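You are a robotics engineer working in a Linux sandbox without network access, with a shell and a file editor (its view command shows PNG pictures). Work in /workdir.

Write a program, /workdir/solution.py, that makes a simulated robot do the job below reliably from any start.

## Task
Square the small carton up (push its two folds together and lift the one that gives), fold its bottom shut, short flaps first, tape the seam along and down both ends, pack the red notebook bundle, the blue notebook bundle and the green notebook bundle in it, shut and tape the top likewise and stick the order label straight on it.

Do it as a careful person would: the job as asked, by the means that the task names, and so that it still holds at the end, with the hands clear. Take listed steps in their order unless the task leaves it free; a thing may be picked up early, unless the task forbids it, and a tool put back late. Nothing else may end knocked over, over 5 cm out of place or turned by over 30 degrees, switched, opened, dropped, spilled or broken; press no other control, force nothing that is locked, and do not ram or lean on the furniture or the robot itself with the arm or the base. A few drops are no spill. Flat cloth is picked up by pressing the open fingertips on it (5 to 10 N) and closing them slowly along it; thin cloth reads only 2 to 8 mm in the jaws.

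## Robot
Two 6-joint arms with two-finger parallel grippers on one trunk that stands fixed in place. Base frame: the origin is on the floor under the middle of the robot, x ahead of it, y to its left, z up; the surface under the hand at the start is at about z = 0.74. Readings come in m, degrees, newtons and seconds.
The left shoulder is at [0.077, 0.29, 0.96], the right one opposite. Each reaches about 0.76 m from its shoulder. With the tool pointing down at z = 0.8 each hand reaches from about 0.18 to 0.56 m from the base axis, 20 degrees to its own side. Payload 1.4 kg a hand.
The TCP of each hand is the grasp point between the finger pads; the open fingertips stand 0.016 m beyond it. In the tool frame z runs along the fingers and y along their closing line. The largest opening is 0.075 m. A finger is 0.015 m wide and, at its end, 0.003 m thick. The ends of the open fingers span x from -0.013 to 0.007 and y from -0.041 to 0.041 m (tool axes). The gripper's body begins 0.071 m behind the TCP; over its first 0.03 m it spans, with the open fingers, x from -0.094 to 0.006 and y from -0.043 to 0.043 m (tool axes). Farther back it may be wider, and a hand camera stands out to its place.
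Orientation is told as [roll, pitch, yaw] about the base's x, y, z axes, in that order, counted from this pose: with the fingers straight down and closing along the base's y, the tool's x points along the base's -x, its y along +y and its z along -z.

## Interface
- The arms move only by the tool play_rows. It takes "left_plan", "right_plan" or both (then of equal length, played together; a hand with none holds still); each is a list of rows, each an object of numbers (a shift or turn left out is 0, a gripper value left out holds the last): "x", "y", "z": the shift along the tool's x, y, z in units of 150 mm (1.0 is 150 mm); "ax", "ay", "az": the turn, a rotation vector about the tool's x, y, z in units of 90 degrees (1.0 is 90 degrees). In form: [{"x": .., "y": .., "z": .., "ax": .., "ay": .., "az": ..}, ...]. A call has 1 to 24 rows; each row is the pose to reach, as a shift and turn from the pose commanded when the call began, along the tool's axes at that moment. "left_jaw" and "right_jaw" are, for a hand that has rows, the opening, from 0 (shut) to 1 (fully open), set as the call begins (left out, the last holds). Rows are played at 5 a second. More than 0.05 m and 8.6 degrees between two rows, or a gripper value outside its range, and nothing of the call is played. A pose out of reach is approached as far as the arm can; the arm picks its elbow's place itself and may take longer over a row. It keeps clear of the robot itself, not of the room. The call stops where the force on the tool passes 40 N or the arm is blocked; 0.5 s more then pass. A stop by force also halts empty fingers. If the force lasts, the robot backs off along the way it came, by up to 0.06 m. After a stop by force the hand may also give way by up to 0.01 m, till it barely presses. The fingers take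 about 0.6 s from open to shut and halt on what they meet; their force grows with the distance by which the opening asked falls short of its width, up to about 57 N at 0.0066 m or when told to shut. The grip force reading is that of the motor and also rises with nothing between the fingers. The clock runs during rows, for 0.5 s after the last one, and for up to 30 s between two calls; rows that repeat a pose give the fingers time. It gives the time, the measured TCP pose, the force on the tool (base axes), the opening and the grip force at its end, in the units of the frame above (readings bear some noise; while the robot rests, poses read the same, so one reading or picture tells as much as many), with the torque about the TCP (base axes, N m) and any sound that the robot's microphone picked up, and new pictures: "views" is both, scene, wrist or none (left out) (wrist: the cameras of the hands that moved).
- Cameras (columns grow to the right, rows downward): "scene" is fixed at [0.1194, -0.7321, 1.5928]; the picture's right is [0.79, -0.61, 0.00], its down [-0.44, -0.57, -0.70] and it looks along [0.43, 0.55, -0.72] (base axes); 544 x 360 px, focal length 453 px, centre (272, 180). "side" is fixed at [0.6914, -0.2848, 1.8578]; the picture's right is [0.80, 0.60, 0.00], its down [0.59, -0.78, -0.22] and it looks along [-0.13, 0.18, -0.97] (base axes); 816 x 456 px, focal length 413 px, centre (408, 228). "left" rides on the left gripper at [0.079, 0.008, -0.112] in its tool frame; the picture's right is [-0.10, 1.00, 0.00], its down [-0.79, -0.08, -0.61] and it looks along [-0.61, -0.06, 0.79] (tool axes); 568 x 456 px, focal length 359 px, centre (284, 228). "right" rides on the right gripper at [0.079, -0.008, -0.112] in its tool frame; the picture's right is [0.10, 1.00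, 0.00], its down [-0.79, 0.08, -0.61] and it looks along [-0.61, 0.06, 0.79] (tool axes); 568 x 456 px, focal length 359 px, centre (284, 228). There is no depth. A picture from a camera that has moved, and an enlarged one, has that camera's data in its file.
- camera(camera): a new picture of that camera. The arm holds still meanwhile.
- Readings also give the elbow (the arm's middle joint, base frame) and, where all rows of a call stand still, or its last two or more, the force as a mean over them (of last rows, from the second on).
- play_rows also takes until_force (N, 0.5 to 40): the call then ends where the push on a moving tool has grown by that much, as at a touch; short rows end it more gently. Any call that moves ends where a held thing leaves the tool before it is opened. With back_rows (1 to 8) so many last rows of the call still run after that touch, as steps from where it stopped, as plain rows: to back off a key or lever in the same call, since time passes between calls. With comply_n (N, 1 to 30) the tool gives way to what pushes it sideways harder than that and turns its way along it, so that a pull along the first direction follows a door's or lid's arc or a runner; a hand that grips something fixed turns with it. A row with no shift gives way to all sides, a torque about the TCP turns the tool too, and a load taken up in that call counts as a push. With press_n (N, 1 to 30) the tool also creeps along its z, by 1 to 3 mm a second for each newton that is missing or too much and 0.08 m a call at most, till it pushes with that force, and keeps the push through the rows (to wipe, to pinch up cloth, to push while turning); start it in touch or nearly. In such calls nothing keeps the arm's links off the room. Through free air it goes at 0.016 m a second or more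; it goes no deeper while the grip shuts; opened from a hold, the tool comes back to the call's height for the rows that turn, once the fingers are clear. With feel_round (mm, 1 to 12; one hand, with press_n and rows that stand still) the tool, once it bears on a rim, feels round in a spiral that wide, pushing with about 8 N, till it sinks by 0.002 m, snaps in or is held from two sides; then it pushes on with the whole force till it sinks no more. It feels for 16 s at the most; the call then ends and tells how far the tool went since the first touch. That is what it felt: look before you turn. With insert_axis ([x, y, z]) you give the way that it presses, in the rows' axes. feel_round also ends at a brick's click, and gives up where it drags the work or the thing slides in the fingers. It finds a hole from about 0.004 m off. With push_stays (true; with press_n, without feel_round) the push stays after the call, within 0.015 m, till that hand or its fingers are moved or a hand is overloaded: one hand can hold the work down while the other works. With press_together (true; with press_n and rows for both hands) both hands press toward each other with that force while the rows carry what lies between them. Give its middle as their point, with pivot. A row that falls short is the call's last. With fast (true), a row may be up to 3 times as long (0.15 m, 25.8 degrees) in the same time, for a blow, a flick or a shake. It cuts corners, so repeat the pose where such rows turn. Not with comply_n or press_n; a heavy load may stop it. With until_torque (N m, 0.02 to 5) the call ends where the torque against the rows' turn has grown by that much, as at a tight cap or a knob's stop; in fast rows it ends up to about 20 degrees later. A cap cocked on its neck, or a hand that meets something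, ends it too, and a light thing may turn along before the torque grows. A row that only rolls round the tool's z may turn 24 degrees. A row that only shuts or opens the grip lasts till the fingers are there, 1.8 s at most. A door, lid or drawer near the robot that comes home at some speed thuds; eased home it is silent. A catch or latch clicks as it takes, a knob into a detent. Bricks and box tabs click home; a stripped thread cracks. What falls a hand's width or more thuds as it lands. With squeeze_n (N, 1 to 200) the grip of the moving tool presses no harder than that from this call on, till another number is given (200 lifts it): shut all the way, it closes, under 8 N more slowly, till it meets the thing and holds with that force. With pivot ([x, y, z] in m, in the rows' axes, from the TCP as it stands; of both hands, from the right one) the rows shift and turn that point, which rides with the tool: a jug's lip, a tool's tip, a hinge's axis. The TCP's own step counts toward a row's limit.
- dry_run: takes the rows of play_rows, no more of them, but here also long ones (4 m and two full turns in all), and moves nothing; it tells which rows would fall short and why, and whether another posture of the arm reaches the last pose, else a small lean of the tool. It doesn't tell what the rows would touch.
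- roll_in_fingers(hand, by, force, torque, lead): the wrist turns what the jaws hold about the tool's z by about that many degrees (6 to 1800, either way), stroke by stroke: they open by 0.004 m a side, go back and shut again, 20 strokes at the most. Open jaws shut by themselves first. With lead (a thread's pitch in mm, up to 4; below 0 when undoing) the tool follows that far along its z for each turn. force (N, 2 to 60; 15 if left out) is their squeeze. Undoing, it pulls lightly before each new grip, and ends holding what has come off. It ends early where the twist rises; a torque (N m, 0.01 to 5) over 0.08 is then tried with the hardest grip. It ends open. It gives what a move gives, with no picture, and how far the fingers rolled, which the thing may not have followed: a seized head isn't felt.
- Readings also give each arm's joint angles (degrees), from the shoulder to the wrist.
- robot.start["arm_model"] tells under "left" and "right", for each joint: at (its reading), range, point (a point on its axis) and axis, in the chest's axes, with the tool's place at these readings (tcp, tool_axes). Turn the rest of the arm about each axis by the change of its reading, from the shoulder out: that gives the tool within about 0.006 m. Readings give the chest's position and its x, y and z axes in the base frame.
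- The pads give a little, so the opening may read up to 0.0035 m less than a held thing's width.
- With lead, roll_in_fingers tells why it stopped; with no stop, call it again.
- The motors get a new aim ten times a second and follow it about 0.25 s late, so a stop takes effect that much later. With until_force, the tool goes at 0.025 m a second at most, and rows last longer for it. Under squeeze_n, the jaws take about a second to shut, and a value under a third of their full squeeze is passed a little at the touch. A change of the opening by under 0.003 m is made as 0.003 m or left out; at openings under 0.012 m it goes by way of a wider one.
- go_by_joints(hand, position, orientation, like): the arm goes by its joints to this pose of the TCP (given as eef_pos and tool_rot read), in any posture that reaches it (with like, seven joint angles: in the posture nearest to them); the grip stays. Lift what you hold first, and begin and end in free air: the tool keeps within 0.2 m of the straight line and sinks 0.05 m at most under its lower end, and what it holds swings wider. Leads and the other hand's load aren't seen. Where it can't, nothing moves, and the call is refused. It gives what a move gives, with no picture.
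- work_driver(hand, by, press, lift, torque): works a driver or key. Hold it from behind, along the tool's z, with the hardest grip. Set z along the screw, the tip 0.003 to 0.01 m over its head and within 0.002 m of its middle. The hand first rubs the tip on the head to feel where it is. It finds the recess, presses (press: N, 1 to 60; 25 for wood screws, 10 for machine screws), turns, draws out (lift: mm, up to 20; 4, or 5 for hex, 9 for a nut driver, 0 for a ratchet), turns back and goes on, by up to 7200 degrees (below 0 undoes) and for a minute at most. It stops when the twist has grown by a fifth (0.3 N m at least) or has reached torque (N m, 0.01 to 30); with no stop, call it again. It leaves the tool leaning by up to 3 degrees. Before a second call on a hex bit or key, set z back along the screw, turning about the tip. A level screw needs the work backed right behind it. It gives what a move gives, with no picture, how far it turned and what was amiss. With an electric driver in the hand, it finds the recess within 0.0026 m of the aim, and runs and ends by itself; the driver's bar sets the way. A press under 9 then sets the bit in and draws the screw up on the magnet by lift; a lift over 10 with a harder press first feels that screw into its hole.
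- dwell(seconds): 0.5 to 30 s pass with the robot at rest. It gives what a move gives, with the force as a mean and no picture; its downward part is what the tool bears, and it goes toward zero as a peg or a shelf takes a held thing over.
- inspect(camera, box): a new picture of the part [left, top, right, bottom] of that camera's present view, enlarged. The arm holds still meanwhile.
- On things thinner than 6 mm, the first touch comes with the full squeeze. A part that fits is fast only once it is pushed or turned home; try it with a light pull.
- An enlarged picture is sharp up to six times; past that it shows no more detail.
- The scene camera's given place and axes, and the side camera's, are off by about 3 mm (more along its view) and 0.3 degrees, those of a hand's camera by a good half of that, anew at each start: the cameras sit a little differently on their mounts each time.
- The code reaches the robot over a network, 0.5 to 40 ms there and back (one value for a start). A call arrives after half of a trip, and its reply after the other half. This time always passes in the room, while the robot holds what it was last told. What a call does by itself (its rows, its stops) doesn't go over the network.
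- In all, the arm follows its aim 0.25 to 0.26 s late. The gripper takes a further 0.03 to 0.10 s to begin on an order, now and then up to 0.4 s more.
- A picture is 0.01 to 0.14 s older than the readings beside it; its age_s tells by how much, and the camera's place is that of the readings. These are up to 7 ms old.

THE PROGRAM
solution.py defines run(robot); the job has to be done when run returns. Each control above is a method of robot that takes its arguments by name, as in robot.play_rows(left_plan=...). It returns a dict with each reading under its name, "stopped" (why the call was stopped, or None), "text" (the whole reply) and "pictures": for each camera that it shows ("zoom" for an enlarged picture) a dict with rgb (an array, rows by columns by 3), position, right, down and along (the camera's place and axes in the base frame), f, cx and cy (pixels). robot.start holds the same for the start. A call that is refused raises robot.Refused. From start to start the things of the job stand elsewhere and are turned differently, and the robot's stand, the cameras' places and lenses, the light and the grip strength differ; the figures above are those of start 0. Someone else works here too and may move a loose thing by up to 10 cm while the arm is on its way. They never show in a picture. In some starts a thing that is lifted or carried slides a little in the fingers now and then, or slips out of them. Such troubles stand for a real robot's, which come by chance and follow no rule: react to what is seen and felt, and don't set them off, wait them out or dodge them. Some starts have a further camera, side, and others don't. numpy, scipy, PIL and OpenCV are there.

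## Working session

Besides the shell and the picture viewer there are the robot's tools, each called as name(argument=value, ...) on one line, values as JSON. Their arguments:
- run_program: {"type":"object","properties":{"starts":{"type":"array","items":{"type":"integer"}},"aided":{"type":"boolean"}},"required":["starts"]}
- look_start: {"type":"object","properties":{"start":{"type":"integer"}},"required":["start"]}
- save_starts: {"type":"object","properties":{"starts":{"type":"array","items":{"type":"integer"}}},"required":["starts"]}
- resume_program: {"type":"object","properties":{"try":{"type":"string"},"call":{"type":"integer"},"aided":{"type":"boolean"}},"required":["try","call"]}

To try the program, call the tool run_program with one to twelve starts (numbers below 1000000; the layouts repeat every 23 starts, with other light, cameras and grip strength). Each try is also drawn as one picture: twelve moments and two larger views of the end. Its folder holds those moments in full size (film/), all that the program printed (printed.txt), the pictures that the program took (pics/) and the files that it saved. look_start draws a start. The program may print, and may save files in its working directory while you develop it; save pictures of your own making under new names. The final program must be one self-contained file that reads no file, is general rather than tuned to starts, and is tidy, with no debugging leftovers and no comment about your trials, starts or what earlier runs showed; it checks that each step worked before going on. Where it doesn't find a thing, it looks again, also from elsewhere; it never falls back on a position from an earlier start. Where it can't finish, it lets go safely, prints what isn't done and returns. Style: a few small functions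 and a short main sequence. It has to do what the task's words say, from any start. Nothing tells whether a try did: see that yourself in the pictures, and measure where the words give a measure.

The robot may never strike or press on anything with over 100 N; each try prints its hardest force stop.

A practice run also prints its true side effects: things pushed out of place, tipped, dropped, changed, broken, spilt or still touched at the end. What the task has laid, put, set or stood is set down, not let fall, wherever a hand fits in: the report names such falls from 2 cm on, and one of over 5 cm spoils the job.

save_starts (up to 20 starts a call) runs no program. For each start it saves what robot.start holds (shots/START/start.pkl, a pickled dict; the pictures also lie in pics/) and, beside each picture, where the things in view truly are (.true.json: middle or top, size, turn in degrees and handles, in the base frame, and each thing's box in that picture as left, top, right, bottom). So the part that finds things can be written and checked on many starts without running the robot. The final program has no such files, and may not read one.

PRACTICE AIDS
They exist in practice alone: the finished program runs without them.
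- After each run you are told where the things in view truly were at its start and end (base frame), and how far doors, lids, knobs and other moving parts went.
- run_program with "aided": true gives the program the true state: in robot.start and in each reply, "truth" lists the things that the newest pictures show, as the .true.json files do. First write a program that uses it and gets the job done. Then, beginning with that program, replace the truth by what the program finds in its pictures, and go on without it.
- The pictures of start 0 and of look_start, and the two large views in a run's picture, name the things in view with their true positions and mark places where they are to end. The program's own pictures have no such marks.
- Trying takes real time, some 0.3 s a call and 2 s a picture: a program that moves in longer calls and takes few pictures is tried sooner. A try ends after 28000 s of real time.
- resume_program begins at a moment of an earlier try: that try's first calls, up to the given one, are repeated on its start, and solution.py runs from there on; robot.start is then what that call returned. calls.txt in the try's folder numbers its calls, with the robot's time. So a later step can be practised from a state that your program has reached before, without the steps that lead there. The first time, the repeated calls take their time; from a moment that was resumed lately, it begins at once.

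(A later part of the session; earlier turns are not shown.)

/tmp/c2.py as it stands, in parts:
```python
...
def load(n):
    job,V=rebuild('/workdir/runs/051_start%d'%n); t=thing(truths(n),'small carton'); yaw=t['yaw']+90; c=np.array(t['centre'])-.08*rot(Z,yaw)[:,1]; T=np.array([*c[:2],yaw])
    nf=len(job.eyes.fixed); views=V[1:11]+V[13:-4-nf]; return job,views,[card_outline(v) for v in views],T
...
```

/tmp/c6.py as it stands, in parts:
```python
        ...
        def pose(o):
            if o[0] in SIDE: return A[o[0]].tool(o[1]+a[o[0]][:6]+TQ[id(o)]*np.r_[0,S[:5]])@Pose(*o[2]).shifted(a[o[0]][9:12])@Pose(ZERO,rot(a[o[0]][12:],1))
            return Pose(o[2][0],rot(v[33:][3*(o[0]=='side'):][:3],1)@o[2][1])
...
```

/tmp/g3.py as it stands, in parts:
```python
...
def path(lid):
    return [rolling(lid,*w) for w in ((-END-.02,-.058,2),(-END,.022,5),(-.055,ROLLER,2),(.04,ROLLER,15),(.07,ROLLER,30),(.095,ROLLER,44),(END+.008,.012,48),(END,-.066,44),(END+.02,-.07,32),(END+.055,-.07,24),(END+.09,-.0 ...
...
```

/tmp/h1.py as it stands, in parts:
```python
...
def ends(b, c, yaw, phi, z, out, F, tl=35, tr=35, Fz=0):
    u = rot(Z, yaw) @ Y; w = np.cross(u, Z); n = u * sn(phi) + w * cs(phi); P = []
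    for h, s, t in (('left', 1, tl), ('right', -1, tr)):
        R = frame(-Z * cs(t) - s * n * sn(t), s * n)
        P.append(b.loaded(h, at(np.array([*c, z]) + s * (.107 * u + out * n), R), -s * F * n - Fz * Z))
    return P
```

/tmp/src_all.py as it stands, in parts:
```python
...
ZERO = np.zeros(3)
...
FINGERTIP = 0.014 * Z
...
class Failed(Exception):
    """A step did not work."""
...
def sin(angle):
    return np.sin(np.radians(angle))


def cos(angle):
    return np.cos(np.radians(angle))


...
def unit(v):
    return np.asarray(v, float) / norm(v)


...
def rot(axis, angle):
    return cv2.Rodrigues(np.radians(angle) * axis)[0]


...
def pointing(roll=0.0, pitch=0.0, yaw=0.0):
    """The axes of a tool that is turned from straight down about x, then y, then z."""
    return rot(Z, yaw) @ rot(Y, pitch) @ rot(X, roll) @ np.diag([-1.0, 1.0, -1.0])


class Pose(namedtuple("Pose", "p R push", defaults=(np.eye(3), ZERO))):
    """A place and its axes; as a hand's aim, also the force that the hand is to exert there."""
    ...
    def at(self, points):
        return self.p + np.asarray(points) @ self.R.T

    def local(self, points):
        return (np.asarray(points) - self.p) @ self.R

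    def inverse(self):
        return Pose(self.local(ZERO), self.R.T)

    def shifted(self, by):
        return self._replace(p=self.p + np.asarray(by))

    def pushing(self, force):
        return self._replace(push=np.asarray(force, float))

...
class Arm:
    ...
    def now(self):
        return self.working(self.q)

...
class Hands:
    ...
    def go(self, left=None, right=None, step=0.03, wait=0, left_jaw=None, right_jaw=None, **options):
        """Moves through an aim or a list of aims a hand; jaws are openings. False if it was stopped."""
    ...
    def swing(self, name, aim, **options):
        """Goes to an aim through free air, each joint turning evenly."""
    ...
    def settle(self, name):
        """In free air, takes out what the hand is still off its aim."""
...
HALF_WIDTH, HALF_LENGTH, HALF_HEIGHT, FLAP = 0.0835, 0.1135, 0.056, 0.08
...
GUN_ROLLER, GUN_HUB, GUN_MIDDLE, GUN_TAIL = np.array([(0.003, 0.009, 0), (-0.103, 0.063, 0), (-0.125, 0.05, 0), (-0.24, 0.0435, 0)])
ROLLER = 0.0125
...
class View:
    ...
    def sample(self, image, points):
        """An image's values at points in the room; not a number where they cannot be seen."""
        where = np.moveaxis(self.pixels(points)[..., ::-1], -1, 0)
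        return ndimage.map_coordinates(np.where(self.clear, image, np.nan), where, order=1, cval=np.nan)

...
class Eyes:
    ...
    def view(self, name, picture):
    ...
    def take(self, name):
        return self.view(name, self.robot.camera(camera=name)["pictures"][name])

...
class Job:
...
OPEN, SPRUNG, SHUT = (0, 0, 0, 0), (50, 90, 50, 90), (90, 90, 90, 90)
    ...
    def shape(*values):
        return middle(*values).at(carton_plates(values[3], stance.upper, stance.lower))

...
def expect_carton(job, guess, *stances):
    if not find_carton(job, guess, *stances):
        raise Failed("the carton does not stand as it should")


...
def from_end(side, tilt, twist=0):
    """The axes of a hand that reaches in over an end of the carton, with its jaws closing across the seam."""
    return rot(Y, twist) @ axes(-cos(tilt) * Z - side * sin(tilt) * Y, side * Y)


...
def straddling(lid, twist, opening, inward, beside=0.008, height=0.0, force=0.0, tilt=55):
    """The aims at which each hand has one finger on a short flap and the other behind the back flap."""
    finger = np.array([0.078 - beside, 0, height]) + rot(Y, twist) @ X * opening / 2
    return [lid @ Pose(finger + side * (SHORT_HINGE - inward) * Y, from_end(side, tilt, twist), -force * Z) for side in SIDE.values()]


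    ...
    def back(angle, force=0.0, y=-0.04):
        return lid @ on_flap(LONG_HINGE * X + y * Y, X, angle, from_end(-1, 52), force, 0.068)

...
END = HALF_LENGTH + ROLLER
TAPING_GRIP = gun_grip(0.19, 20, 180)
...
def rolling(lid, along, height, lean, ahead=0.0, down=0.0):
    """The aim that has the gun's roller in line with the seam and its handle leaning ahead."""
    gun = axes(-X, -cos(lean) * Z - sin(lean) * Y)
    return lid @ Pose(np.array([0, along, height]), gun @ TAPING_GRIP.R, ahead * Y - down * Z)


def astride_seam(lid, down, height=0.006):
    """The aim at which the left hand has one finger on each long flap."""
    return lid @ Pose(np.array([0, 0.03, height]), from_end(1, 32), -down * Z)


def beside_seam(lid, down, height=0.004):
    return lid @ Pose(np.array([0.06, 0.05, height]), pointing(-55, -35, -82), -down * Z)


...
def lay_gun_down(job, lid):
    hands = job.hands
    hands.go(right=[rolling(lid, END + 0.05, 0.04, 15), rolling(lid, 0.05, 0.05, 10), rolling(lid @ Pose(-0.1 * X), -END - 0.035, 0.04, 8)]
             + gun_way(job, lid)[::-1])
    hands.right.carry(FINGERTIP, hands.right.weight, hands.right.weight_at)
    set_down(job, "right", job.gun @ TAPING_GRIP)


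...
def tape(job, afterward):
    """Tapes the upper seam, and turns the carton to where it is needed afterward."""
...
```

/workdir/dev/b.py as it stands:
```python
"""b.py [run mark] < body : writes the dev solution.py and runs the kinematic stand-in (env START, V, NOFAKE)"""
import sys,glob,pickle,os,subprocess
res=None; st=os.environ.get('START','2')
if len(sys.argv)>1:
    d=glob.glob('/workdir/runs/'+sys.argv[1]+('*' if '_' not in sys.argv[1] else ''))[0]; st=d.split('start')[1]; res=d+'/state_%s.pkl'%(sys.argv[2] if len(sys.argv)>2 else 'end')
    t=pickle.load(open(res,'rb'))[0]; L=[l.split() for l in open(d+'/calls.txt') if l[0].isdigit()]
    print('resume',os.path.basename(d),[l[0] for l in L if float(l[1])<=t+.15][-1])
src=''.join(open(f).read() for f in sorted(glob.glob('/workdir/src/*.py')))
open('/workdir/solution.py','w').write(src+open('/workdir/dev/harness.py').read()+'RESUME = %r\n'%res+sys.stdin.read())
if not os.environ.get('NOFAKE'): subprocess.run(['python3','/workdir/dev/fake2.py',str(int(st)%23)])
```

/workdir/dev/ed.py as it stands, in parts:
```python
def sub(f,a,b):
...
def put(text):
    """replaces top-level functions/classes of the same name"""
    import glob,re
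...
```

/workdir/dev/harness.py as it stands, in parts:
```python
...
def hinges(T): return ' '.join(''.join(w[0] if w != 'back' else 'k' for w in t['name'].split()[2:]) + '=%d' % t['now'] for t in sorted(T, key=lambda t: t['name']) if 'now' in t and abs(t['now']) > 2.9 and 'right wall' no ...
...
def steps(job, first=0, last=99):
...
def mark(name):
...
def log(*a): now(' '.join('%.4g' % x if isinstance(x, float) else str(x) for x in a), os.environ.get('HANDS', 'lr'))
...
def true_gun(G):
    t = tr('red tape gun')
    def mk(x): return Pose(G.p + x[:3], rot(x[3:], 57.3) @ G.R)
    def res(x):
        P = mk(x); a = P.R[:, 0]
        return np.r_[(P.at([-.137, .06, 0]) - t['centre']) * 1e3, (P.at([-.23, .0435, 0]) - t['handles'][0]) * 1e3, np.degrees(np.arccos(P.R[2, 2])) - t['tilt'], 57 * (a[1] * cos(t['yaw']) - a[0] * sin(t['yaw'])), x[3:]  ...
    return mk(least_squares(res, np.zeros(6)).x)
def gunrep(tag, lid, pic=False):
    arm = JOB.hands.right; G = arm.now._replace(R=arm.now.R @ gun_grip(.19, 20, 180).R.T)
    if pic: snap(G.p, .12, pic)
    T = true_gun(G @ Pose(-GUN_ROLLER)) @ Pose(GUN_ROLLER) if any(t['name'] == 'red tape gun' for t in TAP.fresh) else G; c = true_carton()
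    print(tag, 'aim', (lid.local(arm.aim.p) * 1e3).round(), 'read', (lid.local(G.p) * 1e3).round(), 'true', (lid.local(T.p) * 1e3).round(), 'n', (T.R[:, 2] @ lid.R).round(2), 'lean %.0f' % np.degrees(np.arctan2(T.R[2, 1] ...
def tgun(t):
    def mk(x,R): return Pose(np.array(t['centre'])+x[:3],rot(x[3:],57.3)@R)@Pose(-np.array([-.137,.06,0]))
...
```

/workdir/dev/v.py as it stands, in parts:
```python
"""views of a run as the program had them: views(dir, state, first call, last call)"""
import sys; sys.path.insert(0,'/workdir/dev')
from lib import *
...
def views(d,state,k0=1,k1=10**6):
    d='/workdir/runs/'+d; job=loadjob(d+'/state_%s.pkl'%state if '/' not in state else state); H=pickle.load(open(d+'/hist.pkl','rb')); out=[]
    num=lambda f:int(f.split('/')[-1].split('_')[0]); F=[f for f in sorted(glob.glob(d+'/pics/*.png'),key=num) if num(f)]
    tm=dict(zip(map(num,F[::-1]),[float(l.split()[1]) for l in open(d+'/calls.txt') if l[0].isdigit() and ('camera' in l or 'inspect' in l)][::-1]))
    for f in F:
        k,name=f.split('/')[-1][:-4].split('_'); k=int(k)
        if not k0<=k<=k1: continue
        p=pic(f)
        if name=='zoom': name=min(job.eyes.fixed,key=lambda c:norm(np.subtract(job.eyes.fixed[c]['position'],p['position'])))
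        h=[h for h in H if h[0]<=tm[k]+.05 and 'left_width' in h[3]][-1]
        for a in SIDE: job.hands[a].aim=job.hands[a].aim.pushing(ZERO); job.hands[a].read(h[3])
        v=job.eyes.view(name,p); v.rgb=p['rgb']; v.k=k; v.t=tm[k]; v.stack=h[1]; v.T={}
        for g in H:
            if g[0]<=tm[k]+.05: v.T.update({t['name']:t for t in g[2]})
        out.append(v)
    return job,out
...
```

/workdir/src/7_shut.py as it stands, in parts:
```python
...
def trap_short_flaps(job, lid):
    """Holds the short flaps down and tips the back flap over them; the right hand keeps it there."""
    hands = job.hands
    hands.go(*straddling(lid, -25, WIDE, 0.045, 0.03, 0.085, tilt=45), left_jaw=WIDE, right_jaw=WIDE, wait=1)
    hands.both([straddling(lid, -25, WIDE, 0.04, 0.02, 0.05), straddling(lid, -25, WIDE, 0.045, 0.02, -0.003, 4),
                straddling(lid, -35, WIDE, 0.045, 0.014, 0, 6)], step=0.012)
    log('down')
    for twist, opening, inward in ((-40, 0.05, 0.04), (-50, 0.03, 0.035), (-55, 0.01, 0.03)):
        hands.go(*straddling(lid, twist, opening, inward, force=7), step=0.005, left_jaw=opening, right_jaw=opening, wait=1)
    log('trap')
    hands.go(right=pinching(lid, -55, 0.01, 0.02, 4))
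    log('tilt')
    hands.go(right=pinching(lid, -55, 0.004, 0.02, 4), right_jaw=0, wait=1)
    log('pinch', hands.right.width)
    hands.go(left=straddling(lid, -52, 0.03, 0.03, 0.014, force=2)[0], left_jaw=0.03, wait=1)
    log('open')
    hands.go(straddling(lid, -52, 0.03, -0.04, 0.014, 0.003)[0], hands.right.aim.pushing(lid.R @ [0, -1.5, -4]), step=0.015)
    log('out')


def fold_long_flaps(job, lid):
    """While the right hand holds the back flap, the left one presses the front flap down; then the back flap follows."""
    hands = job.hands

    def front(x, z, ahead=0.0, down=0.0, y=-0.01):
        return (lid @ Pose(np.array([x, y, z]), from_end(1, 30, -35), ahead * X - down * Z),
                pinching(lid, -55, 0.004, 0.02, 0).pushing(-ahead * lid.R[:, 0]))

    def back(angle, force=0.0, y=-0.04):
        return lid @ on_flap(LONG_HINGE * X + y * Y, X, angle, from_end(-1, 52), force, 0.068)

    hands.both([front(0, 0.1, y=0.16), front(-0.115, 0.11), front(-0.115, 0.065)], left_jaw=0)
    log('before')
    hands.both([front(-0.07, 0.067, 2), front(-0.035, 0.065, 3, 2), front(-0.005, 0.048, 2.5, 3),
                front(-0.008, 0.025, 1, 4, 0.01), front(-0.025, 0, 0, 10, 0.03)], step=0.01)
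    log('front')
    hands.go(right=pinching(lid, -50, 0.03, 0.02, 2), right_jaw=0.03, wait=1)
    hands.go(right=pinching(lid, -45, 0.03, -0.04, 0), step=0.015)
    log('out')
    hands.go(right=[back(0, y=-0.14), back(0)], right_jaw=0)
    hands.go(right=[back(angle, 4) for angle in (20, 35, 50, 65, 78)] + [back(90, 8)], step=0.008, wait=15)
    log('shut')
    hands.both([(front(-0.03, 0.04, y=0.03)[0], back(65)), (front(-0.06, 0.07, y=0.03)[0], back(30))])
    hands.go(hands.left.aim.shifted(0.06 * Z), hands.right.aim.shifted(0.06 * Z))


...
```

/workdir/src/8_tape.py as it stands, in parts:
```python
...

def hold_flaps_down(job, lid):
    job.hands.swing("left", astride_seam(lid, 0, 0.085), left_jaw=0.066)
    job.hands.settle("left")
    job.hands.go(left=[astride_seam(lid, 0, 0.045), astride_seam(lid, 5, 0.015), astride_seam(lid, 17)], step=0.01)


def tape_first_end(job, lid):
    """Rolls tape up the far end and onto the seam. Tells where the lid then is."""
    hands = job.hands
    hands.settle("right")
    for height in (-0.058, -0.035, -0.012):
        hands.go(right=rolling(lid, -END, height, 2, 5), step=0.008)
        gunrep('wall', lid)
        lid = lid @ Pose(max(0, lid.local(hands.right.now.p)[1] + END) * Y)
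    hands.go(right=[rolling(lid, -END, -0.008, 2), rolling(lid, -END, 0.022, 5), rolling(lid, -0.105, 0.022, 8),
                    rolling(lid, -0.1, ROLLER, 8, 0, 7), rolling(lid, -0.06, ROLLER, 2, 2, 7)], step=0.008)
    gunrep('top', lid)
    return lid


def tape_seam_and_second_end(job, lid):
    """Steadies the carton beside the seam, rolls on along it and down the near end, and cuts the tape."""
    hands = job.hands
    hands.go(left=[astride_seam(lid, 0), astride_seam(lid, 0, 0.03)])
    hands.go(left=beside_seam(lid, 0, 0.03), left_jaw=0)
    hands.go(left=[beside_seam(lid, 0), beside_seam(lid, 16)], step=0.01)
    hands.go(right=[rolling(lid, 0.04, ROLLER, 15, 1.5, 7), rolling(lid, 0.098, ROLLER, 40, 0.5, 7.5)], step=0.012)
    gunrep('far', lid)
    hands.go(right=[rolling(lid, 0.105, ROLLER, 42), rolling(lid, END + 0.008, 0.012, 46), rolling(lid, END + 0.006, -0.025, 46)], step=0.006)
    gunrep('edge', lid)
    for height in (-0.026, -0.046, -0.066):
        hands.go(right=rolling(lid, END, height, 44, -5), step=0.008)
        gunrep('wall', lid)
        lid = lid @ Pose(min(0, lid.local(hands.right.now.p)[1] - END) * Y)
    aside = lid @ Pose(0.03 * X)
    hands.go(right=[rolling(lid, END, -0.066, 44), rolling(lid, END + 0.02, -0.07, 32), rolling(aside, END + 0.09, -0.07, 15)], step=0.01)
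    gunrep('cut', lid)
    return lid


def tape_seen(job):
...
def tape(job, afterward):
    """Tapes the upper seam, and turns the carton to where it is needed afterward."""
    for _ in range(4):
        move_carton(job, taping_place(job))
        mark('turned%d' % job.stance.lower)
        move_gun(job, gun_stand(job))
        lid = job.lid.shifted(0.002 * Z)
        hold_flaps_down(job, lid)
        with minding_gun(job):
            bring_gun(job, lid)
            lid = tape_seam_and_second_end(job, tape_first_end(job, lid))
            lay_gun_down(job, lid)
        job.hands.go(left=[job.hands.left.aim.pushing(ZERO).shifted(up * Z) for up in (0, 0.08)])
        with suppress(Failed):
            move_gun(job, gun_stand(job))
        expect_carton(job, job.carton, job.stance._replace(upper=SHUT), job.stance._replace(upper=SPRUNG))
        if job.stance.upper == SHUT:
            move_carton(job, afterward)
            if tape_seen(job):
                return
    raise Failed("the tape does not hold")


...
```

```bash
cd /workdir && grep -n "BODY\|def box_gap\|def arm_balls" -A6 dev/base.py | head -50
```

```text
166:def arm_balls(k, q, w):
167-    p, R, pts, axs = k.chain(q); B = hand_balls(w)
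168-    out = [np.c_[p + B[:, :3] @ R.T, B[:, 3]]]
169-    for a, c, n, r in ((pts[4], pts[5], 2, .036), (pts[2], pts[3], 6, .04), (pts[1], pts[2], 4, .045)):
170-        out.append(np.c_[np.linspace(a, c, n + 1)[1:] if r > .044 else np.linspace(a, c, n), np.full(n, r)])
171-    return np.vstack(out)
172:def box_gap(B, box):
173-    c, R, half = box; d = np.abs((B[:, :3] - c) @ R) - half
174-    return np.linalg.norm(np.maximum(d, 0), axis=1) + np.minimum(d.max(1), 0) - B[:, 3]
175:BODY = (np.array([.06, 0, .855]), np.eye(3), np.array([.12, .42, .04]))
176-def margin(k, q): return min((q - k.lim[:, 0]).min(), (k.lim[:, 1] - q).min())
177-def gun_grasp(s, tau, a=-0.205, deep=0.005):
178-    """tool pose in the gun frame (a,b,n)"""
179-    z = np.array([np.sin(np.radians(tau)), 0, -np.cos(np.radians(tau))]); return np.array([a, 0.0435, 0]) + deep * z, frame_y(z, s * Y)
180-def gun_pose(P, d, lean):
181-    """roller at P, travelling along d, handle leaning ahead by lean"""
--
228:    return 'gap %.0f body %.0f' % (1e3 * ball_gap(B['left'], B['right']), 1e3 * min(box_gap(B[h], BODY).min() for h in HANDS))
```

```bash
cd /workdir && python3 - <<'E'
import sys; sys.path.insert(0,'dev')
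from ed import *
put('''
def hold_flaps_down(job, lid):
    job.hands.swing("left", astride_seam(lid, 0, 0.085), left_jaw=0.066)
    job.hands.settle("left")
    job.hands.go(left=[astride_seam(lid, 0, 0.045), astride_seam(lid, 5, 0.015), astride_seam(lid, 17)], step=0.01)


def roll_on_end(job, lid, side, heights, lean):
    """Rolls tape along an end wall, and follows the wall where it gives way. Tells where the lid then is."""
    aside = -0.003
    for height in heights:
        job.hands.go(right=rolling(lid @ Pose(aside * X), side * END, height, lean, -5 * side), step=0.008)
        gunrep('wall', lid)
        across, along, _ = lid.local(job.hands.right.now.p)
        aside -= 0.5 * across
        lid = lid @ Pose(side * np.clip(side * along - END, -0.012, 0) * Y)
    return lid


def haul(hands, aim):
    """Takes the roller through the air, against the pull of the tape."""
    hands.go(right=aim, step=0.008)
    hands.go(right=aim.shifted(aim.p - hands.right.now.p), step=0.008)


def tape_first_end(job, lid):
    """Rolls tape up the far end and onto the seam. Tells where the lid then is."""
    hands = job.hands
    hands.settle("right")
    lid = roll_on_end(job, lid, -1, (-0.058, -0.035, -0.012), 2)
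    for along in (-0.102, -0.094, -0.086):
        hands.go(right=rolling(lid, -END, -0.008, 2))
        haul(hands, rolling(lid, -END, 0.018, 5))
        haul(hands, rolling(lid, along, 0.016, 8))
        gunrep('over', lid)
        hands.go(right=rolling(lid, along, ROLLER, 8, 0.7, 7), step=0.008)
        gunrep('land', lid)
        if lid.local(hands.right.now.p)[2] > -0.003:
            hands.go(right=rolling(lid, -0.06, ROLLER, 2, 2, 7), step=0.008)
            gunrep('top', lid)
            return lid
    raise Failed("the tape gun does not get over the carton's edge")


def tape_seam_and_second_end(job, lid):
    """Steadies the carton beside the seam, rolls on along it and down the near end, and cuts the tape."""
    hands = job.hands
    hands.go(left=[astride_seam(lid, 0), astride_seam(lid, 0, 0.03)])
    hands.go(left=beside_seam(lid, 0, 0.03), left_jaw=0)
    hands.go(left=[beside_seam(lid, 0), beside_seam(lid, 16)], step=0.01)
    hands.go(right=[rolling(lid, 0.04, ROLLER, 15, 1.5, 7), rolling(lid, 0.098, ROLLER, 40, 0.5, 7.5)], step=0.012)
    gunrep('far', lid)
    hands.go(right=[rolling(lid, 0.105, ROLLER, 42), rolling(lid, END + 0.008, 0.012, 46), rolling(lid, END + 0.006, -0.025, 48)], step=0.006)
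    gunrep('edge', lid)
    lid = roll_on_end(job, lid, 1, (-0.026, -0.046, -0.066), 50)
    aside = lid @ Pose(0.03 * X)
    hands.go(right=[rolling(lid, END, -0.066, 46), rolling(lid, END + 0.02, -0.07, 32), rolling(aside, END + 0.09, -0.07, 15)], step=0.01)
    gunrep('cut', lid)
    return lid


def tape_seen(job):
    """Whether the last views show a band of stronger colour along the seam and down both ends."""
    def band(view, middle, normal):
        card, left, right, more_card = view.sample(abs(view.tint), job.lid.at(middle + np.outer((-0.055, -0.008, 0.008, 0.055), X)))
        facing = unit(job.lid.local(view.pose.p) - middle) @ normal > 0.15
        return np.nan_to_num(min(left, right) - (card + more_card) / 2) * facing

    spots = [(along * Y, Z) for along in (-0.09, -0.03, 0.03, 0.09)]
    spots += [(HALF_LENGTH * end - depth * Z, end) for end in (-Y, Y) for depth in (0.02, 0.038)]
    log('tape', np.array([max(band(view, *spot) for view in job.views) for spot in spots]), job.hands.heard)
    return all(any(band(view, *spot) > 0.08 for view in job.views) for spot in spots)
''')
sub(8,"for up in (0, 0.08)]","for up in (0, 0.11)]")
sub(7,"""    hands.go(straddling(lid, -52, 0.03, -0.04, 0.014, 0.003)[0], hands""","""    hands.go(left=straddling(lid, -52, 0.03, 0.028, 0.034, 0.008)[0], step=0.012)
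    log('up')
    hands.go(straddling(lid, -52, 0.03, -0.04, 0.034, 0.008)[0], hands""")
sub(7,"from_end(-1, 52), force, 0.068)","from_end(-1, 52), force, np.interp(angle, (50, 90), (0.068, 0.055)))")
sub(7,"[back(90, 8)]","[back(90, 10)]")
E
cat > /tmp/b3.py <<'E'
_f=tape_first_end
def tape_first_end(job, lid):
    job.hands.settle('right'); job.eyes.take('left'); gunrep('pic', lid); mark('pic0')
    job.hands.go(right=rolling(lid, -END - 0.02, 0.02, 2)); job.eyes.take('left'); gunrep('pic', lid); mark('pic1')
    job.hands.go(right=rolling(lid, -END - 0.02, -0.058, 2))
    return _f(job, lid)
def body(job): steps(job, 4, 5)
E
python3 dev/b.py 080_start120 4 < /tmp/b3.py
```

```text
fake 5 t=198
    relaxed right tape_bottom>tape>move_carton>turn_carton 10.1 [1272] [ -6.  56.  24.  85.  30. -60.]
    relaxed right tape_bottom>tape>move_carton>turn_carton>expect_carton>carton_views>look 4.84 [518] [ -7.  55.  24.  87.  31. -60.]
    gun table tape_bottom>tape>bring_gun -17.5 [1457] 
    carton right tape_bottom>tape>bring_gun -8.89 [1457] 
    carton right tape_bottom>tape>lay_gun_down 19.3 [1473] 
resume 080_start120 203
```

resume_program(try="080_start120", call=203, aided=true)

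```text
start 120: the program ran to its end; ended at 515 s after 128 calls; force stops 0; side effects: none; picture: runs/082_start120/film.png
truly, at the start (base frame, m): small carton middle [0.47, -0.159, 0.742], turned -86.0 degrees; notebook bundle middle [0.351, 0.031, 0.786], turned 10.0 degrees; small carton inside top [0.421, -0.162, 0.823], turned -86.0 degrees; notebook bundle middle [0.39, 0.181, 0.786], turned -175.0 degrees; notebook bundle middle [0.502, 0.194, 0.786], turned -68.0 degrees; order label middle [0.552, 0.049, 0.815], turned -72.0 degrees; small carton left bottom flap middle [0.376, -0.135, 0.748], turned to 0.0 degrees (shut 90.0, open 0.0); small carton front bottom flap middle [0.374, -0.166, 0.742], turned to 0.0 degrees (shut 90.0, open 0.0); small carton left wall middle [0.468, -0.129, 0.748], turned to 2.0 degrees (shut 90.0, open 0.0); small carton back bottom flap middle [0.385, -0.325, 0.751], turned to 0.0 degrees (shut 90.0, open 0.0); small carton back wall middle [0.482, -0.318, 0.751], turned to 178.0 degrees (shut 90.0, open 0.0); small carton left top flap middle [0.56, -0.122, 0.748], turned to 0.0 degrees (shut 90.0, open 0.0); small carton front top flap middle [0.566, -0.152, 0.742], turned to 0.0 degrees (shut 90.0, open 0.0); label feeder middle [0.576, 0.057, 0.777], turned -72.0 degrees; small carton back top flap middle [0.578, -0.311, 0.751], turned to 0.0 degrees (shut 90.0, open 0.0)
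truly, at the end (base frame, m): small carton middle [0.286, -0.157, 0.876], turned -90.0 degrees; notebook bundle middle [0.507, 0.306, 0.786], turned 90.0 degrees; small carton inside top [0.368, -0.158, 0.926], turned -90.0 degrees; notebook bundle middle [0.338, 0.231, 0.786], turned -175.0 degrees; notebook bundle middle [0.502, 0.194, 0.786], turned -68.0 degrees; order label middle [0.552, 0.049, 0.815], turned -72.0 degrees; small carton left bottom flap middle [0.367, -0.09, 0.928], turned to 90.0 degrees (shut 90.0, open 0.0); small carton right bottom flap middle [0.369, -0.232, 0.928], turned to 90.0 degrees (shut 90.0, open 0.0); small carton left wall middle [0.369, -0.049, 0.876], turned to 87.7 degrees (shut 90.0, open 0.0); small carton front bottom flap middle [0.327, -0.158, 0.932], turned to 90.2 degrees (shut 90.0, open 0.0); small carton right wall middle [0.368, -0.273, 0.876], turned to 87.7 degrees (shut 90.0, open 0.0); small carton back bottom flap middle [0.409, -0.164, 0.932], turned to 90.3 degrees (shut 90.0, open 0.0); small carton left top flap middle [0.369, -0.049, 0.784], turned to 0.0 degrees (shut 90.0, open 0.0); small carton back wall middle [0.45, -0.164, 0.876], turned to 92.3 degrees (shut 90.0, open 0.0); small carton right top flap middle [0.368, -0.273, 0.784], turned to -0.0 degrees (shut 90.0, open 0.0); small carton front top flap middle [0.287, -0.157, 0.78], turned to 0.9 degrees (shut 90.0, open 0.0)
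truly, parts that move: small carton left bottom flap turns from 90 (shut) to 0 (open) degrees: 0 at the start, 0 to 115.2 on the way, 90 at the end; small carton front bottom flap turns from 90 (shut) to 0 (open) degrees: 0 at the start, 0 to 90.3 on the way, 90.2 at the end; small carton left wall turns from 90 (shut) to 0 (open) degrees: 2 at the start, 2 to 135 on the way, 87.7 at the end; small carton back bottom flap turns from 90 (shut) to 0 (open) degrees: 0 at the start, 0 to 90.3 on the way, 90.3 at the end; small carton back wall turns from 90 (shut) to 0 (open) degrees: 178 at the start, 45 to 178 on the way, 92.3 at the end; small carton left top flap turns from 90 (shut) to 0 (open) degrees: 0 at the start, 0 to 0 on the way, 0 at the end; small carton front top flap turns from 90 (shut) to 0 (open) degrees: 0 at the start, -1.1 to 2.6 on the way, 0.9 at the end; small carton back top flap turns from 90 (shut) to 0 (open) degrees: 0 at the start, -6.5 to 2.5 on the way, 0.1 at the end
```

```bash
cd /workdir && grep -E "^(open|up|out|shut|pic|wall|over|land|top|far|edge|cut|tape|handle)|NOTE" runs/082_start120/log.txt | sed -E '/^(pic|wall|over|land|top|far|edge|cut|tape)/s/ ?[kflr][bt]f=-?[0-9]+//g; s/ lw=..//; s/  +/ /g' | cut -c1-170; ls runs/082_start120/pics | tr '\n' ' '
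```

```text
open kbf=53 ktf=-3 lbf=93 rbf=88 [ 0.374 -0.048 0.876] (1.0, 90) l [0.459 0.029 0.946] e[ 1. -0. 2.] F[-1. -2. -0.] r [ 0.453 -0.129 0.937] e[-3. 5. 0.] F[0. 2. 6.]
up kbf=53 lbf=85 rbf=88 [ 0.376 -0.05 0.877] (1.0, 90) l [0.44 0.033 0.953] e[2. 1. 1.] F[ 4. -1. -2.] r [ 0.453 -0.131 0.937] e[-2. 3. 0.] F[1. 1. 6.]
out kbf=54 lbf=85 rbf=88 [ 0.38 -0.052 0.877] (-1.0, 90) l [0.437 0.1 0.95 ] e[-1. 1. -2.] F[ 5. -3. -1.] r [ 0.455 -0.135 0.937] e[-1. -1. 0.] F[1. 2. 4.]
out kbf=30 fbf=90 lbf=90 rbf=90 [ 0.386 -0.054 0.876] (-2.0, 90) l [ 0.362 -0.037 0.945] e[ 2. -19. 13.] F[ 2. -3. 11.] r [ 0.466 -0.192 0.947] e[1. 3. 1.] F[ 3. -2. 0.]
shut kbf=90 fbf=90 lbf=90 rbf=90 [ 0.386 -0.054 0.876] (-2.0, 90) l [ 0.362 -0.037 0.945] e[ 2. -19. 13.] F[ 2. -3. 11.] r [ 0.42 -0.089 0.94 ] e[11. -1. 3.] F[-0. -0. 12
handle 0.9103 kbf=90 fbf=90 lbf=90 rbf=90 [ 0.469 -0.126 0.876] (51.0, 90) l [ 0.446 -0.108 0.945] e[ 1. -5. 5.] F[ 0. 1. 21.] r [ 0.319 -0.676 0.802] e[-0. 2. -1.] F[ 0.
pic aim [ -0. -146. -58.] read [ 1. -147. -60.] true [ 3. -144. -55.] n [-1. 0. -0.03] lean 3 c [ -3. -2. -58.] 
pic aim [ -0. -146. 20.] read [ 1. -149. 19.] true [ 3. -146. 25.] n [-1. 0. -0.05] lean 4 c [ -3. -2. -58.] 
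wall aim [ -3. -126. -58.] read [ -0. -128. -53.] true [ -2. -128. -49.] n [-1. -0.01 -0.05] lean 3 c [ -3. -2. -58.] rip
wall aim [ -3. -126. -35.] read [ -1. -128. -32.] true [ -2. -127. -28.] n [-1. -0.01 -0.04] lean 3 c [ -3. -2. -58.] rip
wall aim [ -2. -126. -12.] read [ 0. -128. -10.] true [ -2. -126. -5.] n [-1. -0.01 -0.04] lean 3 c [ -3. -2. -58.] 
over aim [ 1. -98. 17.] read [ 1. -101. 18.] true [ -0. -102. 22.] n [-1. -0. -0.03] lean 10 c [ -3. -2. -58.] 
land aim [ -0. -102. 12.] read [ -6. -98. 9.] true [ -6. -95. 13.] n [-1. -0.01 -0.01] lean 8 c [ -3. -2. -58.] rip
top aim [ 0. -60. 12.] read [ -2. -45. 10.] true [ -3. -42. 14.] n [-1. -0.04 -0.02] lean 1 c [ -3. -2. -58.] rip
far aim [ 0. 98. 12.] read [ 8. 99. 11.] true [ 9. 99. 13.] n [-1. -0.04 -0.03] lean 41 c [ -3. -2. -58.] rip, rip, rip
edge aim [ -0. 132. -25.] read [ 3. 125. -23.] true [ 6. 125. -21.] n [-1. -0.02 -0.02] lean 50 c [ -3. -2. -58.] 
wall aim [ -3. 126. -26.] read [ -0. 116. -24.] true [ 4. 118. -20.] n [-1. -0.01 -0.03] lean 52 c [ 1. -8. -58.] rip
wall aim [ -3. 126. -46.] read [ 6. 123. -41.] true [ 11. 126. -37.] n [-1. -0.03 -0.05] lean 51 c [ 2. -1. -58.] 
wall aim [ -6. 126. -66.] read [ 5. 124. -62.] true [ 10. 127. -57.] n [-1. -0.04 -0.05] lean 51 c [ 3. -0. -58.] 
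 NOTE 448 heard snap None
cut aim [ 30. 216. -70.] read [ 28. 207. -72.] true [ 32. 210. -71.] n [-1. -0.01 -0.03] lean 17 c [ 3. 2. -58.] snap
tape [0.356 0.384 0.349 0.341 0.445 0.448 0.208 0.179] [ 0.368 -0.161 0.876] (0.0, 90) l [0.309 0.035 1.075] e[-2. 3. -1.] F[-3. 4. -4.] r [ 0.296 -0.358 1.079] e[ 1. -1.
237_zoom.json 237_zoom.png 265_left.json 265_left.png 267_right.json 267_right.png 268_zoom.json 268_zoom.png 269_zoom.json 269_zoom.png 284_left.json 284_left.png 287_right.json 287_right.png 288_zoom.json 288_zoom.png 289_zoom.json 289_zoom.png 291_right.json 291_right.png 299_right.json 299_right.png 310_left.json 310_left.png 312_left.json 312_left.png 351_right.json 351_right.png 353_left.json 353_left.png 355_right.json 355_right.png 356_zoom.json 356_zoom.png 357_zoom.json 357_zoom.png 371_left.json 371_left.png 373_right.json 373_right.png 374_zoom.json 374_zoom.png 375_zoom.json 375_zoom.png 
```

```bash
cd /workdir && python3 dev/tv.py /tmp/t.png 082_start120 && python3 - <<'E'
import cv2,numpy as np
a=np.hstack([cv2.imread('/workdir/runs/082_start120/pics/%d_left.png'%k) for k in (310,312)]); t=cv2.imread('/tmp/t.png')[:,:a.shape[1]]
cv2.imwrite('/tmp/m.png',np.vstack([a,t]))
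E
```

```text
(no output)
```

View /tmp/m.png

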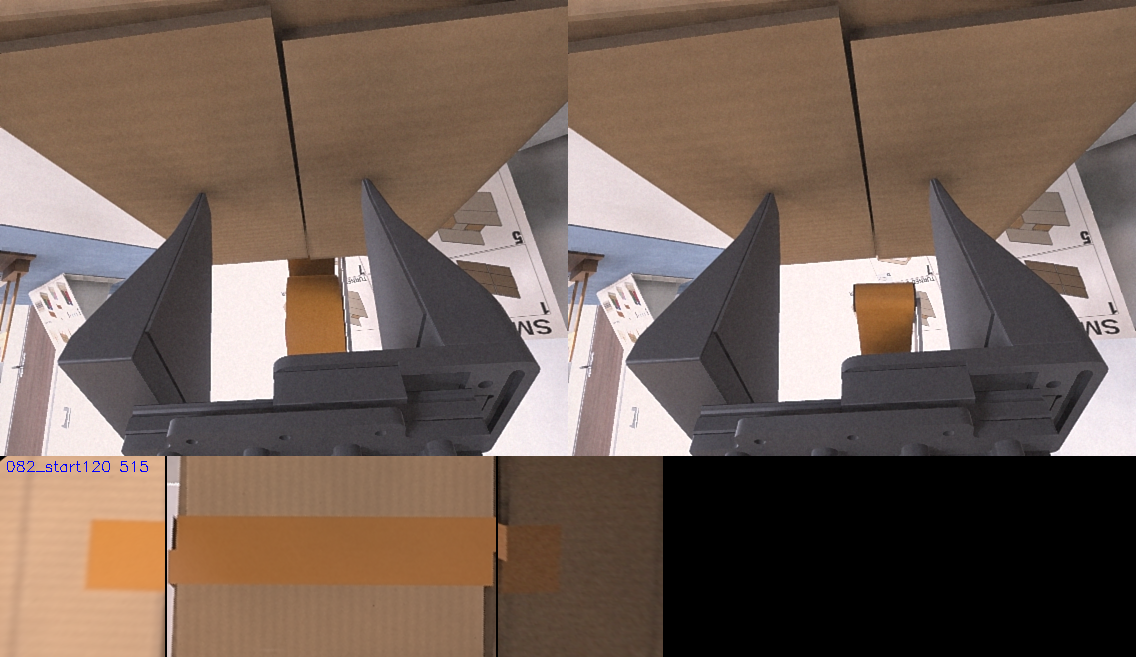

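```bash
cd /workdir && python3 - <<'E'
import sys; sys.path.insert(0,'dev')
from ed import *
put('''
def roll_on_end(job, lid, side, heights, lean):
    """Rolls tape along an end wall against the left hand, and follows the wall where it gives way. Tells where the lid then is."""
    hands, aside, holding = job.hands, -0.004, job.hands.left.aim
    for height in heights:
        hands.go(holding.pushing(holding.push + 3.5 * side * lid.R[:, 1]),
                 rolling(lid @ Pose(aside * X), side * END, height, lean, -6.5 * side), step=0.008)
        gunrep('wall', lid)
        across, along, _ = lid.local(hands.right.now.p)
        aside -= 0.5 * across
        lid = lid @ Pose(side * np.clip(side * along - END, -0.012, 0) * Y)
    hands.go(holding, rolling(lid, side * END, height, lean), step=0.008)
    return lid
''')
sub(8,"hands.go(right=[rolling(lid, END, -0.066, 46), rolling","hands.go(right=[rolling")
sub('dev/harness.py',"hinges(TAP.fresh), JOB.hands.heard); JOB.hands.heard = ''\ndef tgun","'F', (arm.force @ lid.R).round(), hinges(TAP.fresh), JOB.hands.heard); JOB.hands.heard = ''\ndef tgun")
E
cat > /tmp/b3.py <<'E'
def body(job):
    lid = job.lid.shifted(0.002 * Z)
    lid = tape_seam_and_second_end(job, tape_first_end(job, lid))
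    lay_gun_down(job, lid)
    job.hands.go(left=[job.hands.left.aim.pushing(ZERO).shifted(up * Z) for up in (0, 0.11)])
    expect_carton(job, job.carton, job.stance._replace(upper=SHUT)); tape_seen(job)
E
python3 dev/b.py 082_start120 pic0 < /tmp/b3.py
cat > dev/tl.sh <<'E'
#!/bin/bash
grep -hE "^(${2:-pic|seam|wall|over|land|top|far|edge|cut|tape})|NOTE|FAIL" /workdir/runs/$1*/log.txt | sed -E 's/ ?[kflr][bt]f=-?[0-9]+//g; s/ lw=..//; s/ n \[.*\] lean/ lean/; s/  +/ /g; s/\.([] ])/\1/g' | cut -c1-${W:-140}
E
chmod +x dev/tl.sh
```

```text
fake 5 t=64
resume 082_start120 270
```

resume_program(try="082_start120", call=270, aided=true)

```text
start 120: the program ran to its end; ended at 482 s after 42 calls; force stops 0; side effects: none; picture: runs/083_start120/film.png
truly, at the start (base frame, m): small carton middle [0.47, -0.159, 0.742], turned -86.0 degrees; notebook bundle middle [0.351, 0.031, 0.786], turned 10.0 degrees; small carton inside top [0.421, -0.162, 0.823], turned -86.0 degrees; notebook bundle middle [0.39, 0.181, 0.786], turned -175.0 degrees; notebook bundle middle [0.502, 0.194, 0.786], turned -68.0 degrees; order label middle [0.552, 0.049, 0.815], turned -72.0 degrees; small carton left bottom flap middle [0.376, -0.135, 0.748], turned to 0.0 degrees (shut 90.0, open 0.0); small carton front bottom flap middle [0.374, -0.166, 0.742], turned to 0.0 degrees (shut 90.0, open 0.0); small carton left wall middle [0.468, -0.129, 0.748], turned to 2.0 degrees (shut 90.0, open 0.0); small carton back bottom flap middle [0.385, -0.325, 0.751], turned to 0.0 degrees (shut 90.0, open 0.0); small carton back wall middle [0.482, -0.318, 0.751], turned to 178.0 degrees (shut 90.0, open 0.0); small carton left top flap middle [0.56, -0.122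, 0.748], turned to 0.0 degrees (shut 90.0, open 0.0); small carton front top flap middle [0.566, -0.152, 0.742], turned to 0.0 degrees (shut 90.0, open 0.0); label feeder middle [0.576, 0.057, 0.777], turned -72.0 degrees; small carton back top flap middle [0.578, -0.311, 0.751], turned to 0.0 degrees (shut 90.0, open 0.0)
truly, at the end (base frame, m): small carton middle [0.417, -0.188, 0.876], turned -38.0 degrees; notebook bundle middle [0.507, 0.306, 0.786], turned 90.0 degrees; small carton inside top [0.468, -0.124, 0.926], turned -38.0 degrees; notebook bundle middle [0.338, 0.231, 0.786], turned -175.0 degrees; notebook bundle middle [0.502, 0.194, 0.786], turned -68.0 degrees; order label middle [0.552, 0.049, 0.815], turned -72.0 degrees; small carton left bottom flap middle [0.414, -0.083, 0.928], turned to 90.0 degrees (shut 90.0, open 0.0); small carton left wall middle [0.383, -0.057, 0.876], turned to 87.6 degrees (shut 90.0, open 0.0); small carton front bottom flap middle [0.442, -0.156, 0.932], turned to 90.2 degrees (shut 90.0, open 0.0); small carton back bottom flap middle [0.498, -0.096, 0.932], turned to 90.3 degrees (shut 90.0, open 0.0); small carton back wall middle [0.523, -0.064, 0.876], turned to 92.4 degrees (shut 90.0, open 0.0); small carton right bottom flap middle [0.527, -0.169, 0.928], turned to 90.0 degrees (shut 90.0, open 0.0); small carton left top flap middle [0.383, -0.057, 0.784], turned to 0.0 degrees (shut 90.0, open 0.0); small carton right wall middle [0.558, -0.195, 0.876], turned to 87.6 degrees (shut 90.0, open 0.0); small carton front top flap middle [0.418, -0.188, 0.78], turned to 1.4 degrees (shut 90.0, open 0.0); small carton back top flap middle [0.523, -0.064, 0.78], turned to 0.5 degrees (shut 90.0, open 0.0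)
truly, parts that move: small carton left bottom flap turns from 90 (shut) to 0 (open) degrees: 0 at the start, 0 to 115.2 on the way, 90 at the end; small carton front bottom flap turns from 90 (shut) to 0 (open) degrees: 0 at the start, 0 to 90.3 on the way, 90.2 at the end; small carton left wall turns from 90 (shut) to 0 (open) degrees: 2 at the start, 2 to 88.6 on the way, 87.6 at the end; small carton back bottom flap turns from 90 (shut) to 0 (open) degrees: 0 at the start, 0 to 90.3 on the way, 90.3 at the end; small carton back wall turns from 90 (shut) to 0 (open) degrees: 178 at the start, 91.4 to 178 on the way, 92.4 at the end; small carton left top flap turns from 90 (shut) to 0 (open) degrees: 0 at the start, 0 to 0 on the way, 0 at the end; small carton front top flap turns from 90 (shut) to 0 (open) degrees: 0 at the start, -1.1 to 2.6 on the way, 1.4 at the end; small carton back top flap turns from 90 (shut) to 0 (open) degrees: 0 at the start, -6.5 to 1.4 on the way, 0.5 at the end
```

```bash
cd /workdir && dev/tl.sh 083; python3 dev/tv.py /tmp/t.png 083_start120
```

```text
wall aim [ -4 -126 -58] read [ 3 -128 -48] true [ 0 -128 -45] lean 4 c [ -3 -2 -58] F [ 3 -15 -0] rip
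wall aim [ -5 -126 -35] read [ 1 -129 -26] true [ -1 -129 -23] lean 5 c [ -3 -2 -58] F [ 0 -4 -8] rip
wall aim [ -6 -126 -12] read [ 1 -124 2] true [ 0 -123 7] lean 4 c [ -3 -2 -58] F [-1 -3 -5] rip
over aim [ 1 -101 9] read [ -1 -103 15] true [ -2 -103 20] lean 10 c [ -3 -5 -58] F [ 5 -6 2] 
land aim [ 0 -102 12] read [ -8 -98 9] true [ -8 -96 13] lean 9 c [ -3 -5 -58] F [ 1 -0 1] 
top aim [ 0 -60 12] read [ -2 -44 11] true [ -3 -42 13] lean 1 c [ -3 -5 -58] F [ 2 -4 5] rip
far aim [ 0 98 12] read [ 6 102 11] true [ 7 102 13] lean 40 c [ -3 -5 -58] F [ 1 -1 6] rip, rip, rip
edge aim [ -0 132 -25] read [ 1 124 -21] true [ 2 124 -19] lean 49 c [ -3 -5 -58] F [ 0 -0 -1] 
wall aim [ -4 126 -26] read [ -0 119 -24] true [ 3 122 -21] lean 50 c [ -2 -5 -58] F [ 0 7 -2] rip
wall aim [ -4 126 -46] read [ 8 125 -39] true [ 12 128 -35] lean 49 c [ -2 1 -58] F [ 0 11 -1] 
wall aim [ -8 126 -66] read [ 5 126 -59] true [ 9 128 -55] lean 49 c [ -2 1 -58] F [-1 8 0] 
 NOTE 448 heard snap None
cut aim [ 30 216 -70] read [ 30 208 -67] true [ 31 212 -67] lean 16 c [ -2 2 -58] F [-1 1 -4] snap
tape [0.287 0.317 0.335 0.33 0 0 0.504 0.188] [ 0.471 -0.126 0.876] (52.0, 90) l [0.34 0.079 1.082] e[ 0 1 -2] F[ 5 -3 4] r [ 0.32 -0.327 1.
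```

View /tmp/t.png

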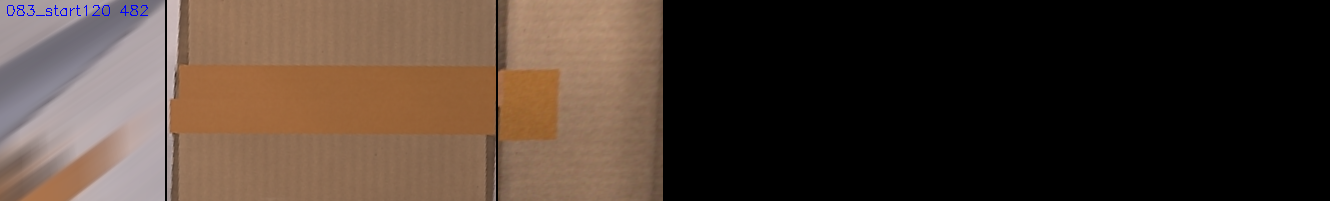

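```bash
cd /workdir && cat > dev/tw.py <<'E'
"""tw.py runs... : true roller place in the true carton's frame at each wall step"""
import sys; sys.path.insert(0,'/workdir/dev')
from v import *
def gun(t,G):
    def mk(x): return Pose(G.p + x[:3], rot(x[3:], 57.3) @ G.R)
    def res(x):
        P = mk(x); a = P.R[:, 0]
        return np.r_[(P.at([-.137, .06, 0]) - t['centre']) * 1e3, (P.at([-.23, .0435, 0]) - t['handles'][0]) * 1e3, np.degrees(np.arccos(P.R[2, 2])) - t['tilt'], 57 * (a[1] * cos(t['yaw']) - a[0] * sin(t['yaw'])), x[3:] * 10]
    return mk(least_squares(res, np.zeros(6)).x)
for r in sys.argv[1:]:
  for d in sorted(glob.glob('runs/%s*'%r)):
    H=pickle.load(open(d+'/hist.pkl','rb')); T={}; line=''; last=None
    for t,s,F,rd in H:
        T.update({x['name']:x for x in F})
        if not {'tape_first_end','tape_seam_and_second_end'}&set(s) or 'right_eef_pos' not in rd: continue
        a,b=[np.array(T['small carton %s wall'%w]['centre']) for w in ('left','right')]
        N={x['name'] for x in F}
        if not {'small carton left wall','small carton right wall','red tape gun'}<=N: continue
        y=unit(a-b); lid=Pose((a+b)/2+.056*Z,np.column_stack([unit(np.cross(y,Z)),y,np.cross(unit(np.cross(y,Z)),y)]))
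        G=gun(T['red tape gun'],Pose(np.array(rd['right_eef_pos']),pointing(*rd['right_tool_rot']))@Pose(FINGERTIP)@TAPING_GRIP.inverse()); G=lid.inverse()@G; p=G.at(GUN_ROLLER)*1e3
        if 120<abs(p[1])<130.5 and p[2]<0 and abs(p[0])<24:
            k=(np.sign(p[1]),int(t/1e9))
            if k!=last or t-t0>20: print(line); line='%s %s%s %.0f '%(d[5:].replace('start',''),'bt'[int(lid.p[2]<.9)],'12'[int(p[1]>0)],t); last=k; t0=t
            line+='| %3.0f %.1f %3.0f y%.0f z%.0f l%.0f %s '%(p[0],abs(p[1]),p[2],57*G.R[1,2],57*G.R[2,2],np.degrees(np.arctan2(G.R[2,1],-G.R[2,0])),''.join(w[0] for w in (rd.get('heard') or '-').split(', ')))
    print(line)
E
python3 dev/tw.py 076 080_start117 080_start119 080_start12[123] 082 083 | grep -v '^$' | cut -c1-200
```

```text
076_111 b1 393 |   1 126.4 -48 y-1 z-2 l3 r |  -1 126.6 -25 y-0 z-1 l4 r 
076_111 b2 414 |   4 127.8  -5 y-1 z-2 l48 - |   1 127.5  -6 y6 z-2 l47 r |  12 125.7 -26 y3 z-3 l45 r |  14 126.4 -48 y3 z-3 l45 r 
076_112 b1 384 |   7 126.0 -51 y-0 z-2 l4 r |   6 125.7 -28 y2 z-2 l4 r |   3 125.9  -5 y-1 z-1 l4 - 
076_112 b2 404 |  12 126.3 -19 y-1 z-1 l48 - |  12 126.2 -17 y3 z-2 l45 r |  19 126.3 -37 y2 z-3 l44 - |  19 125.5 -58 y2 z-3 l44 - 
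076_113 b1 393 |   2 128.1 -47 y1 z-1 l4 r |   2 125.8 -26 y2 z-1 l3 r 
076_113 b2 415 |  -0 128.0  -2 y7 z-1 l48 r |  13 126.1 -21 y4 z-2 l46 r |  16 127.4 -42 y5 z-3 l45 - 
076_114 b1 442 |   6 125.9 -50 y-0 z-1 l3 r |   5 125.3 -28 y-0 z-1 l3 r |   4 125.8  -4 y1 z-1 l3 - 
076_114 b2 463 |   8 127.8 -14 y-1 z-1 l48 - |   9 127.1 -14 y4 z-2 l45 r |  14 126.2 -34 y3 z-2 l44 r |  16 126.1 -55 y2 z-2 l44 - 
076_115 b1 382 |   4 126.3 -53 y1 z-3 l3 r |   2 125.7 -33 y0 z-2 l4 - |   2 125.7  -8 y0 z-2 l4 r 
076_115 b2 404 |   0 128.6 -20 y5 z-2 l46 r |  10 125.4 -39 y3 z-3 l45 r |  13 125.8 -57 y3 z-4 l45 - 
076_116 b1 396 |  12 126.1 -42 y-1 z-3 l4 r |   9 124.6 -19 y-1 z-2 l3 r 
080_117 b1 412 |   5 126.6 -50 y-3 z-3 l3 r |   5 126.7 -29 y-2 z-3 l3 r |   4 126.9  -3 y-2 z-3 l4 - 
080_117 b2 433 |   2 127.7 -13 y-1 z-2 l49 - |   3 127.4 -13 y4 z-2 l47 r |  13 125.7 -31 y2 z-3 l45 r |  15 125.3 -51 y2 z-3 l45 r 
080_119 b1 394 |  14 125.8 -54 y-0 z-5 l2 r |  11 126.2 -35 y-1 z-4 l3 r |  12 125.6  -7 y0 z-5 l3 - 
080_119 b2 414 |  12 127.1 -20 y-3 z-4 l48 r |  10 126.2 -20 y2 z-4 l46 r |  18 126.1 -39 y2 z-5 l45 - |  19 125.2 -58 y2 z-5 l45 - 
080_121 b1 416 |  10 126.2 -47 y-0 z-3 l4 r |  10 125.8 -25 y1 z-3 l5 r 
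080_121 b2 437 |   5 126.9 -13 y4 z-3 l47 r |  16 126.1 -30 y2 z-4 l45 r |  18 126.0 -53 y2 z-4 l45 - 
080_122 b1 535 |  -2 126.3 -52 y1 z-3 l3 r |  -3 126.8 -35 y0 z-2 l3 r |  -3 125.6 -10 y0 z-2 l3 - 
080_122 b2 557 |   0 128.8 -17 y8 z-2 l47 r |  11 126.6 -36 y10 z-3 l46 - |  13 127.6 -58 y9 z-3 l45 r 
080_123 b1 544 |   4 126.1 -51 y0 z-2 l3 r |   6 127.5 -31 y0 z-2 l4 r |   5 126.8  -5 y0 z-2 l4 - 
080_123 b2 565 |   4 127.3  -9 y1 z-2 l49 - |   6 127.3  -7 y6 z-2 l47 r |  15 126.5 -27 y4 z-3 l45 r |  17 125.7 -45 y4 z-3 l45 - 
082_120 b1 416 |   2 126.5 -47 y3 z-3 l3 r |   0 125.6 -26 y1 z-2 l4 r |   0 124.3  -3 y1 z-2 l4 - 
082_120 b2 441 |  10 127.3 -18 y-0 z-1 l50 - |  11 126.0 -18 y3 z-2 l52 r |  18 126.3 -35 y2 z-3 l51 - |  17 125.9 -55 y2 z-3 l51 - 
083_120 b1 414 |   2 125.8 -43 y-0 z-3 l4 r |   1 127.5 -21 y-0 z-3 l5 r 
083_120 b2 440 |   7 128.9 -17 y0 z-2 l49 - |   8 127.1 -19 y0 z-3 l50 r |  17 126.8 -33 y-0 z-5 l49 - |  15 126.4 -53 y0 z-5 l49 - |  19 126.6 -58 y0 z-4 l49 - 
```

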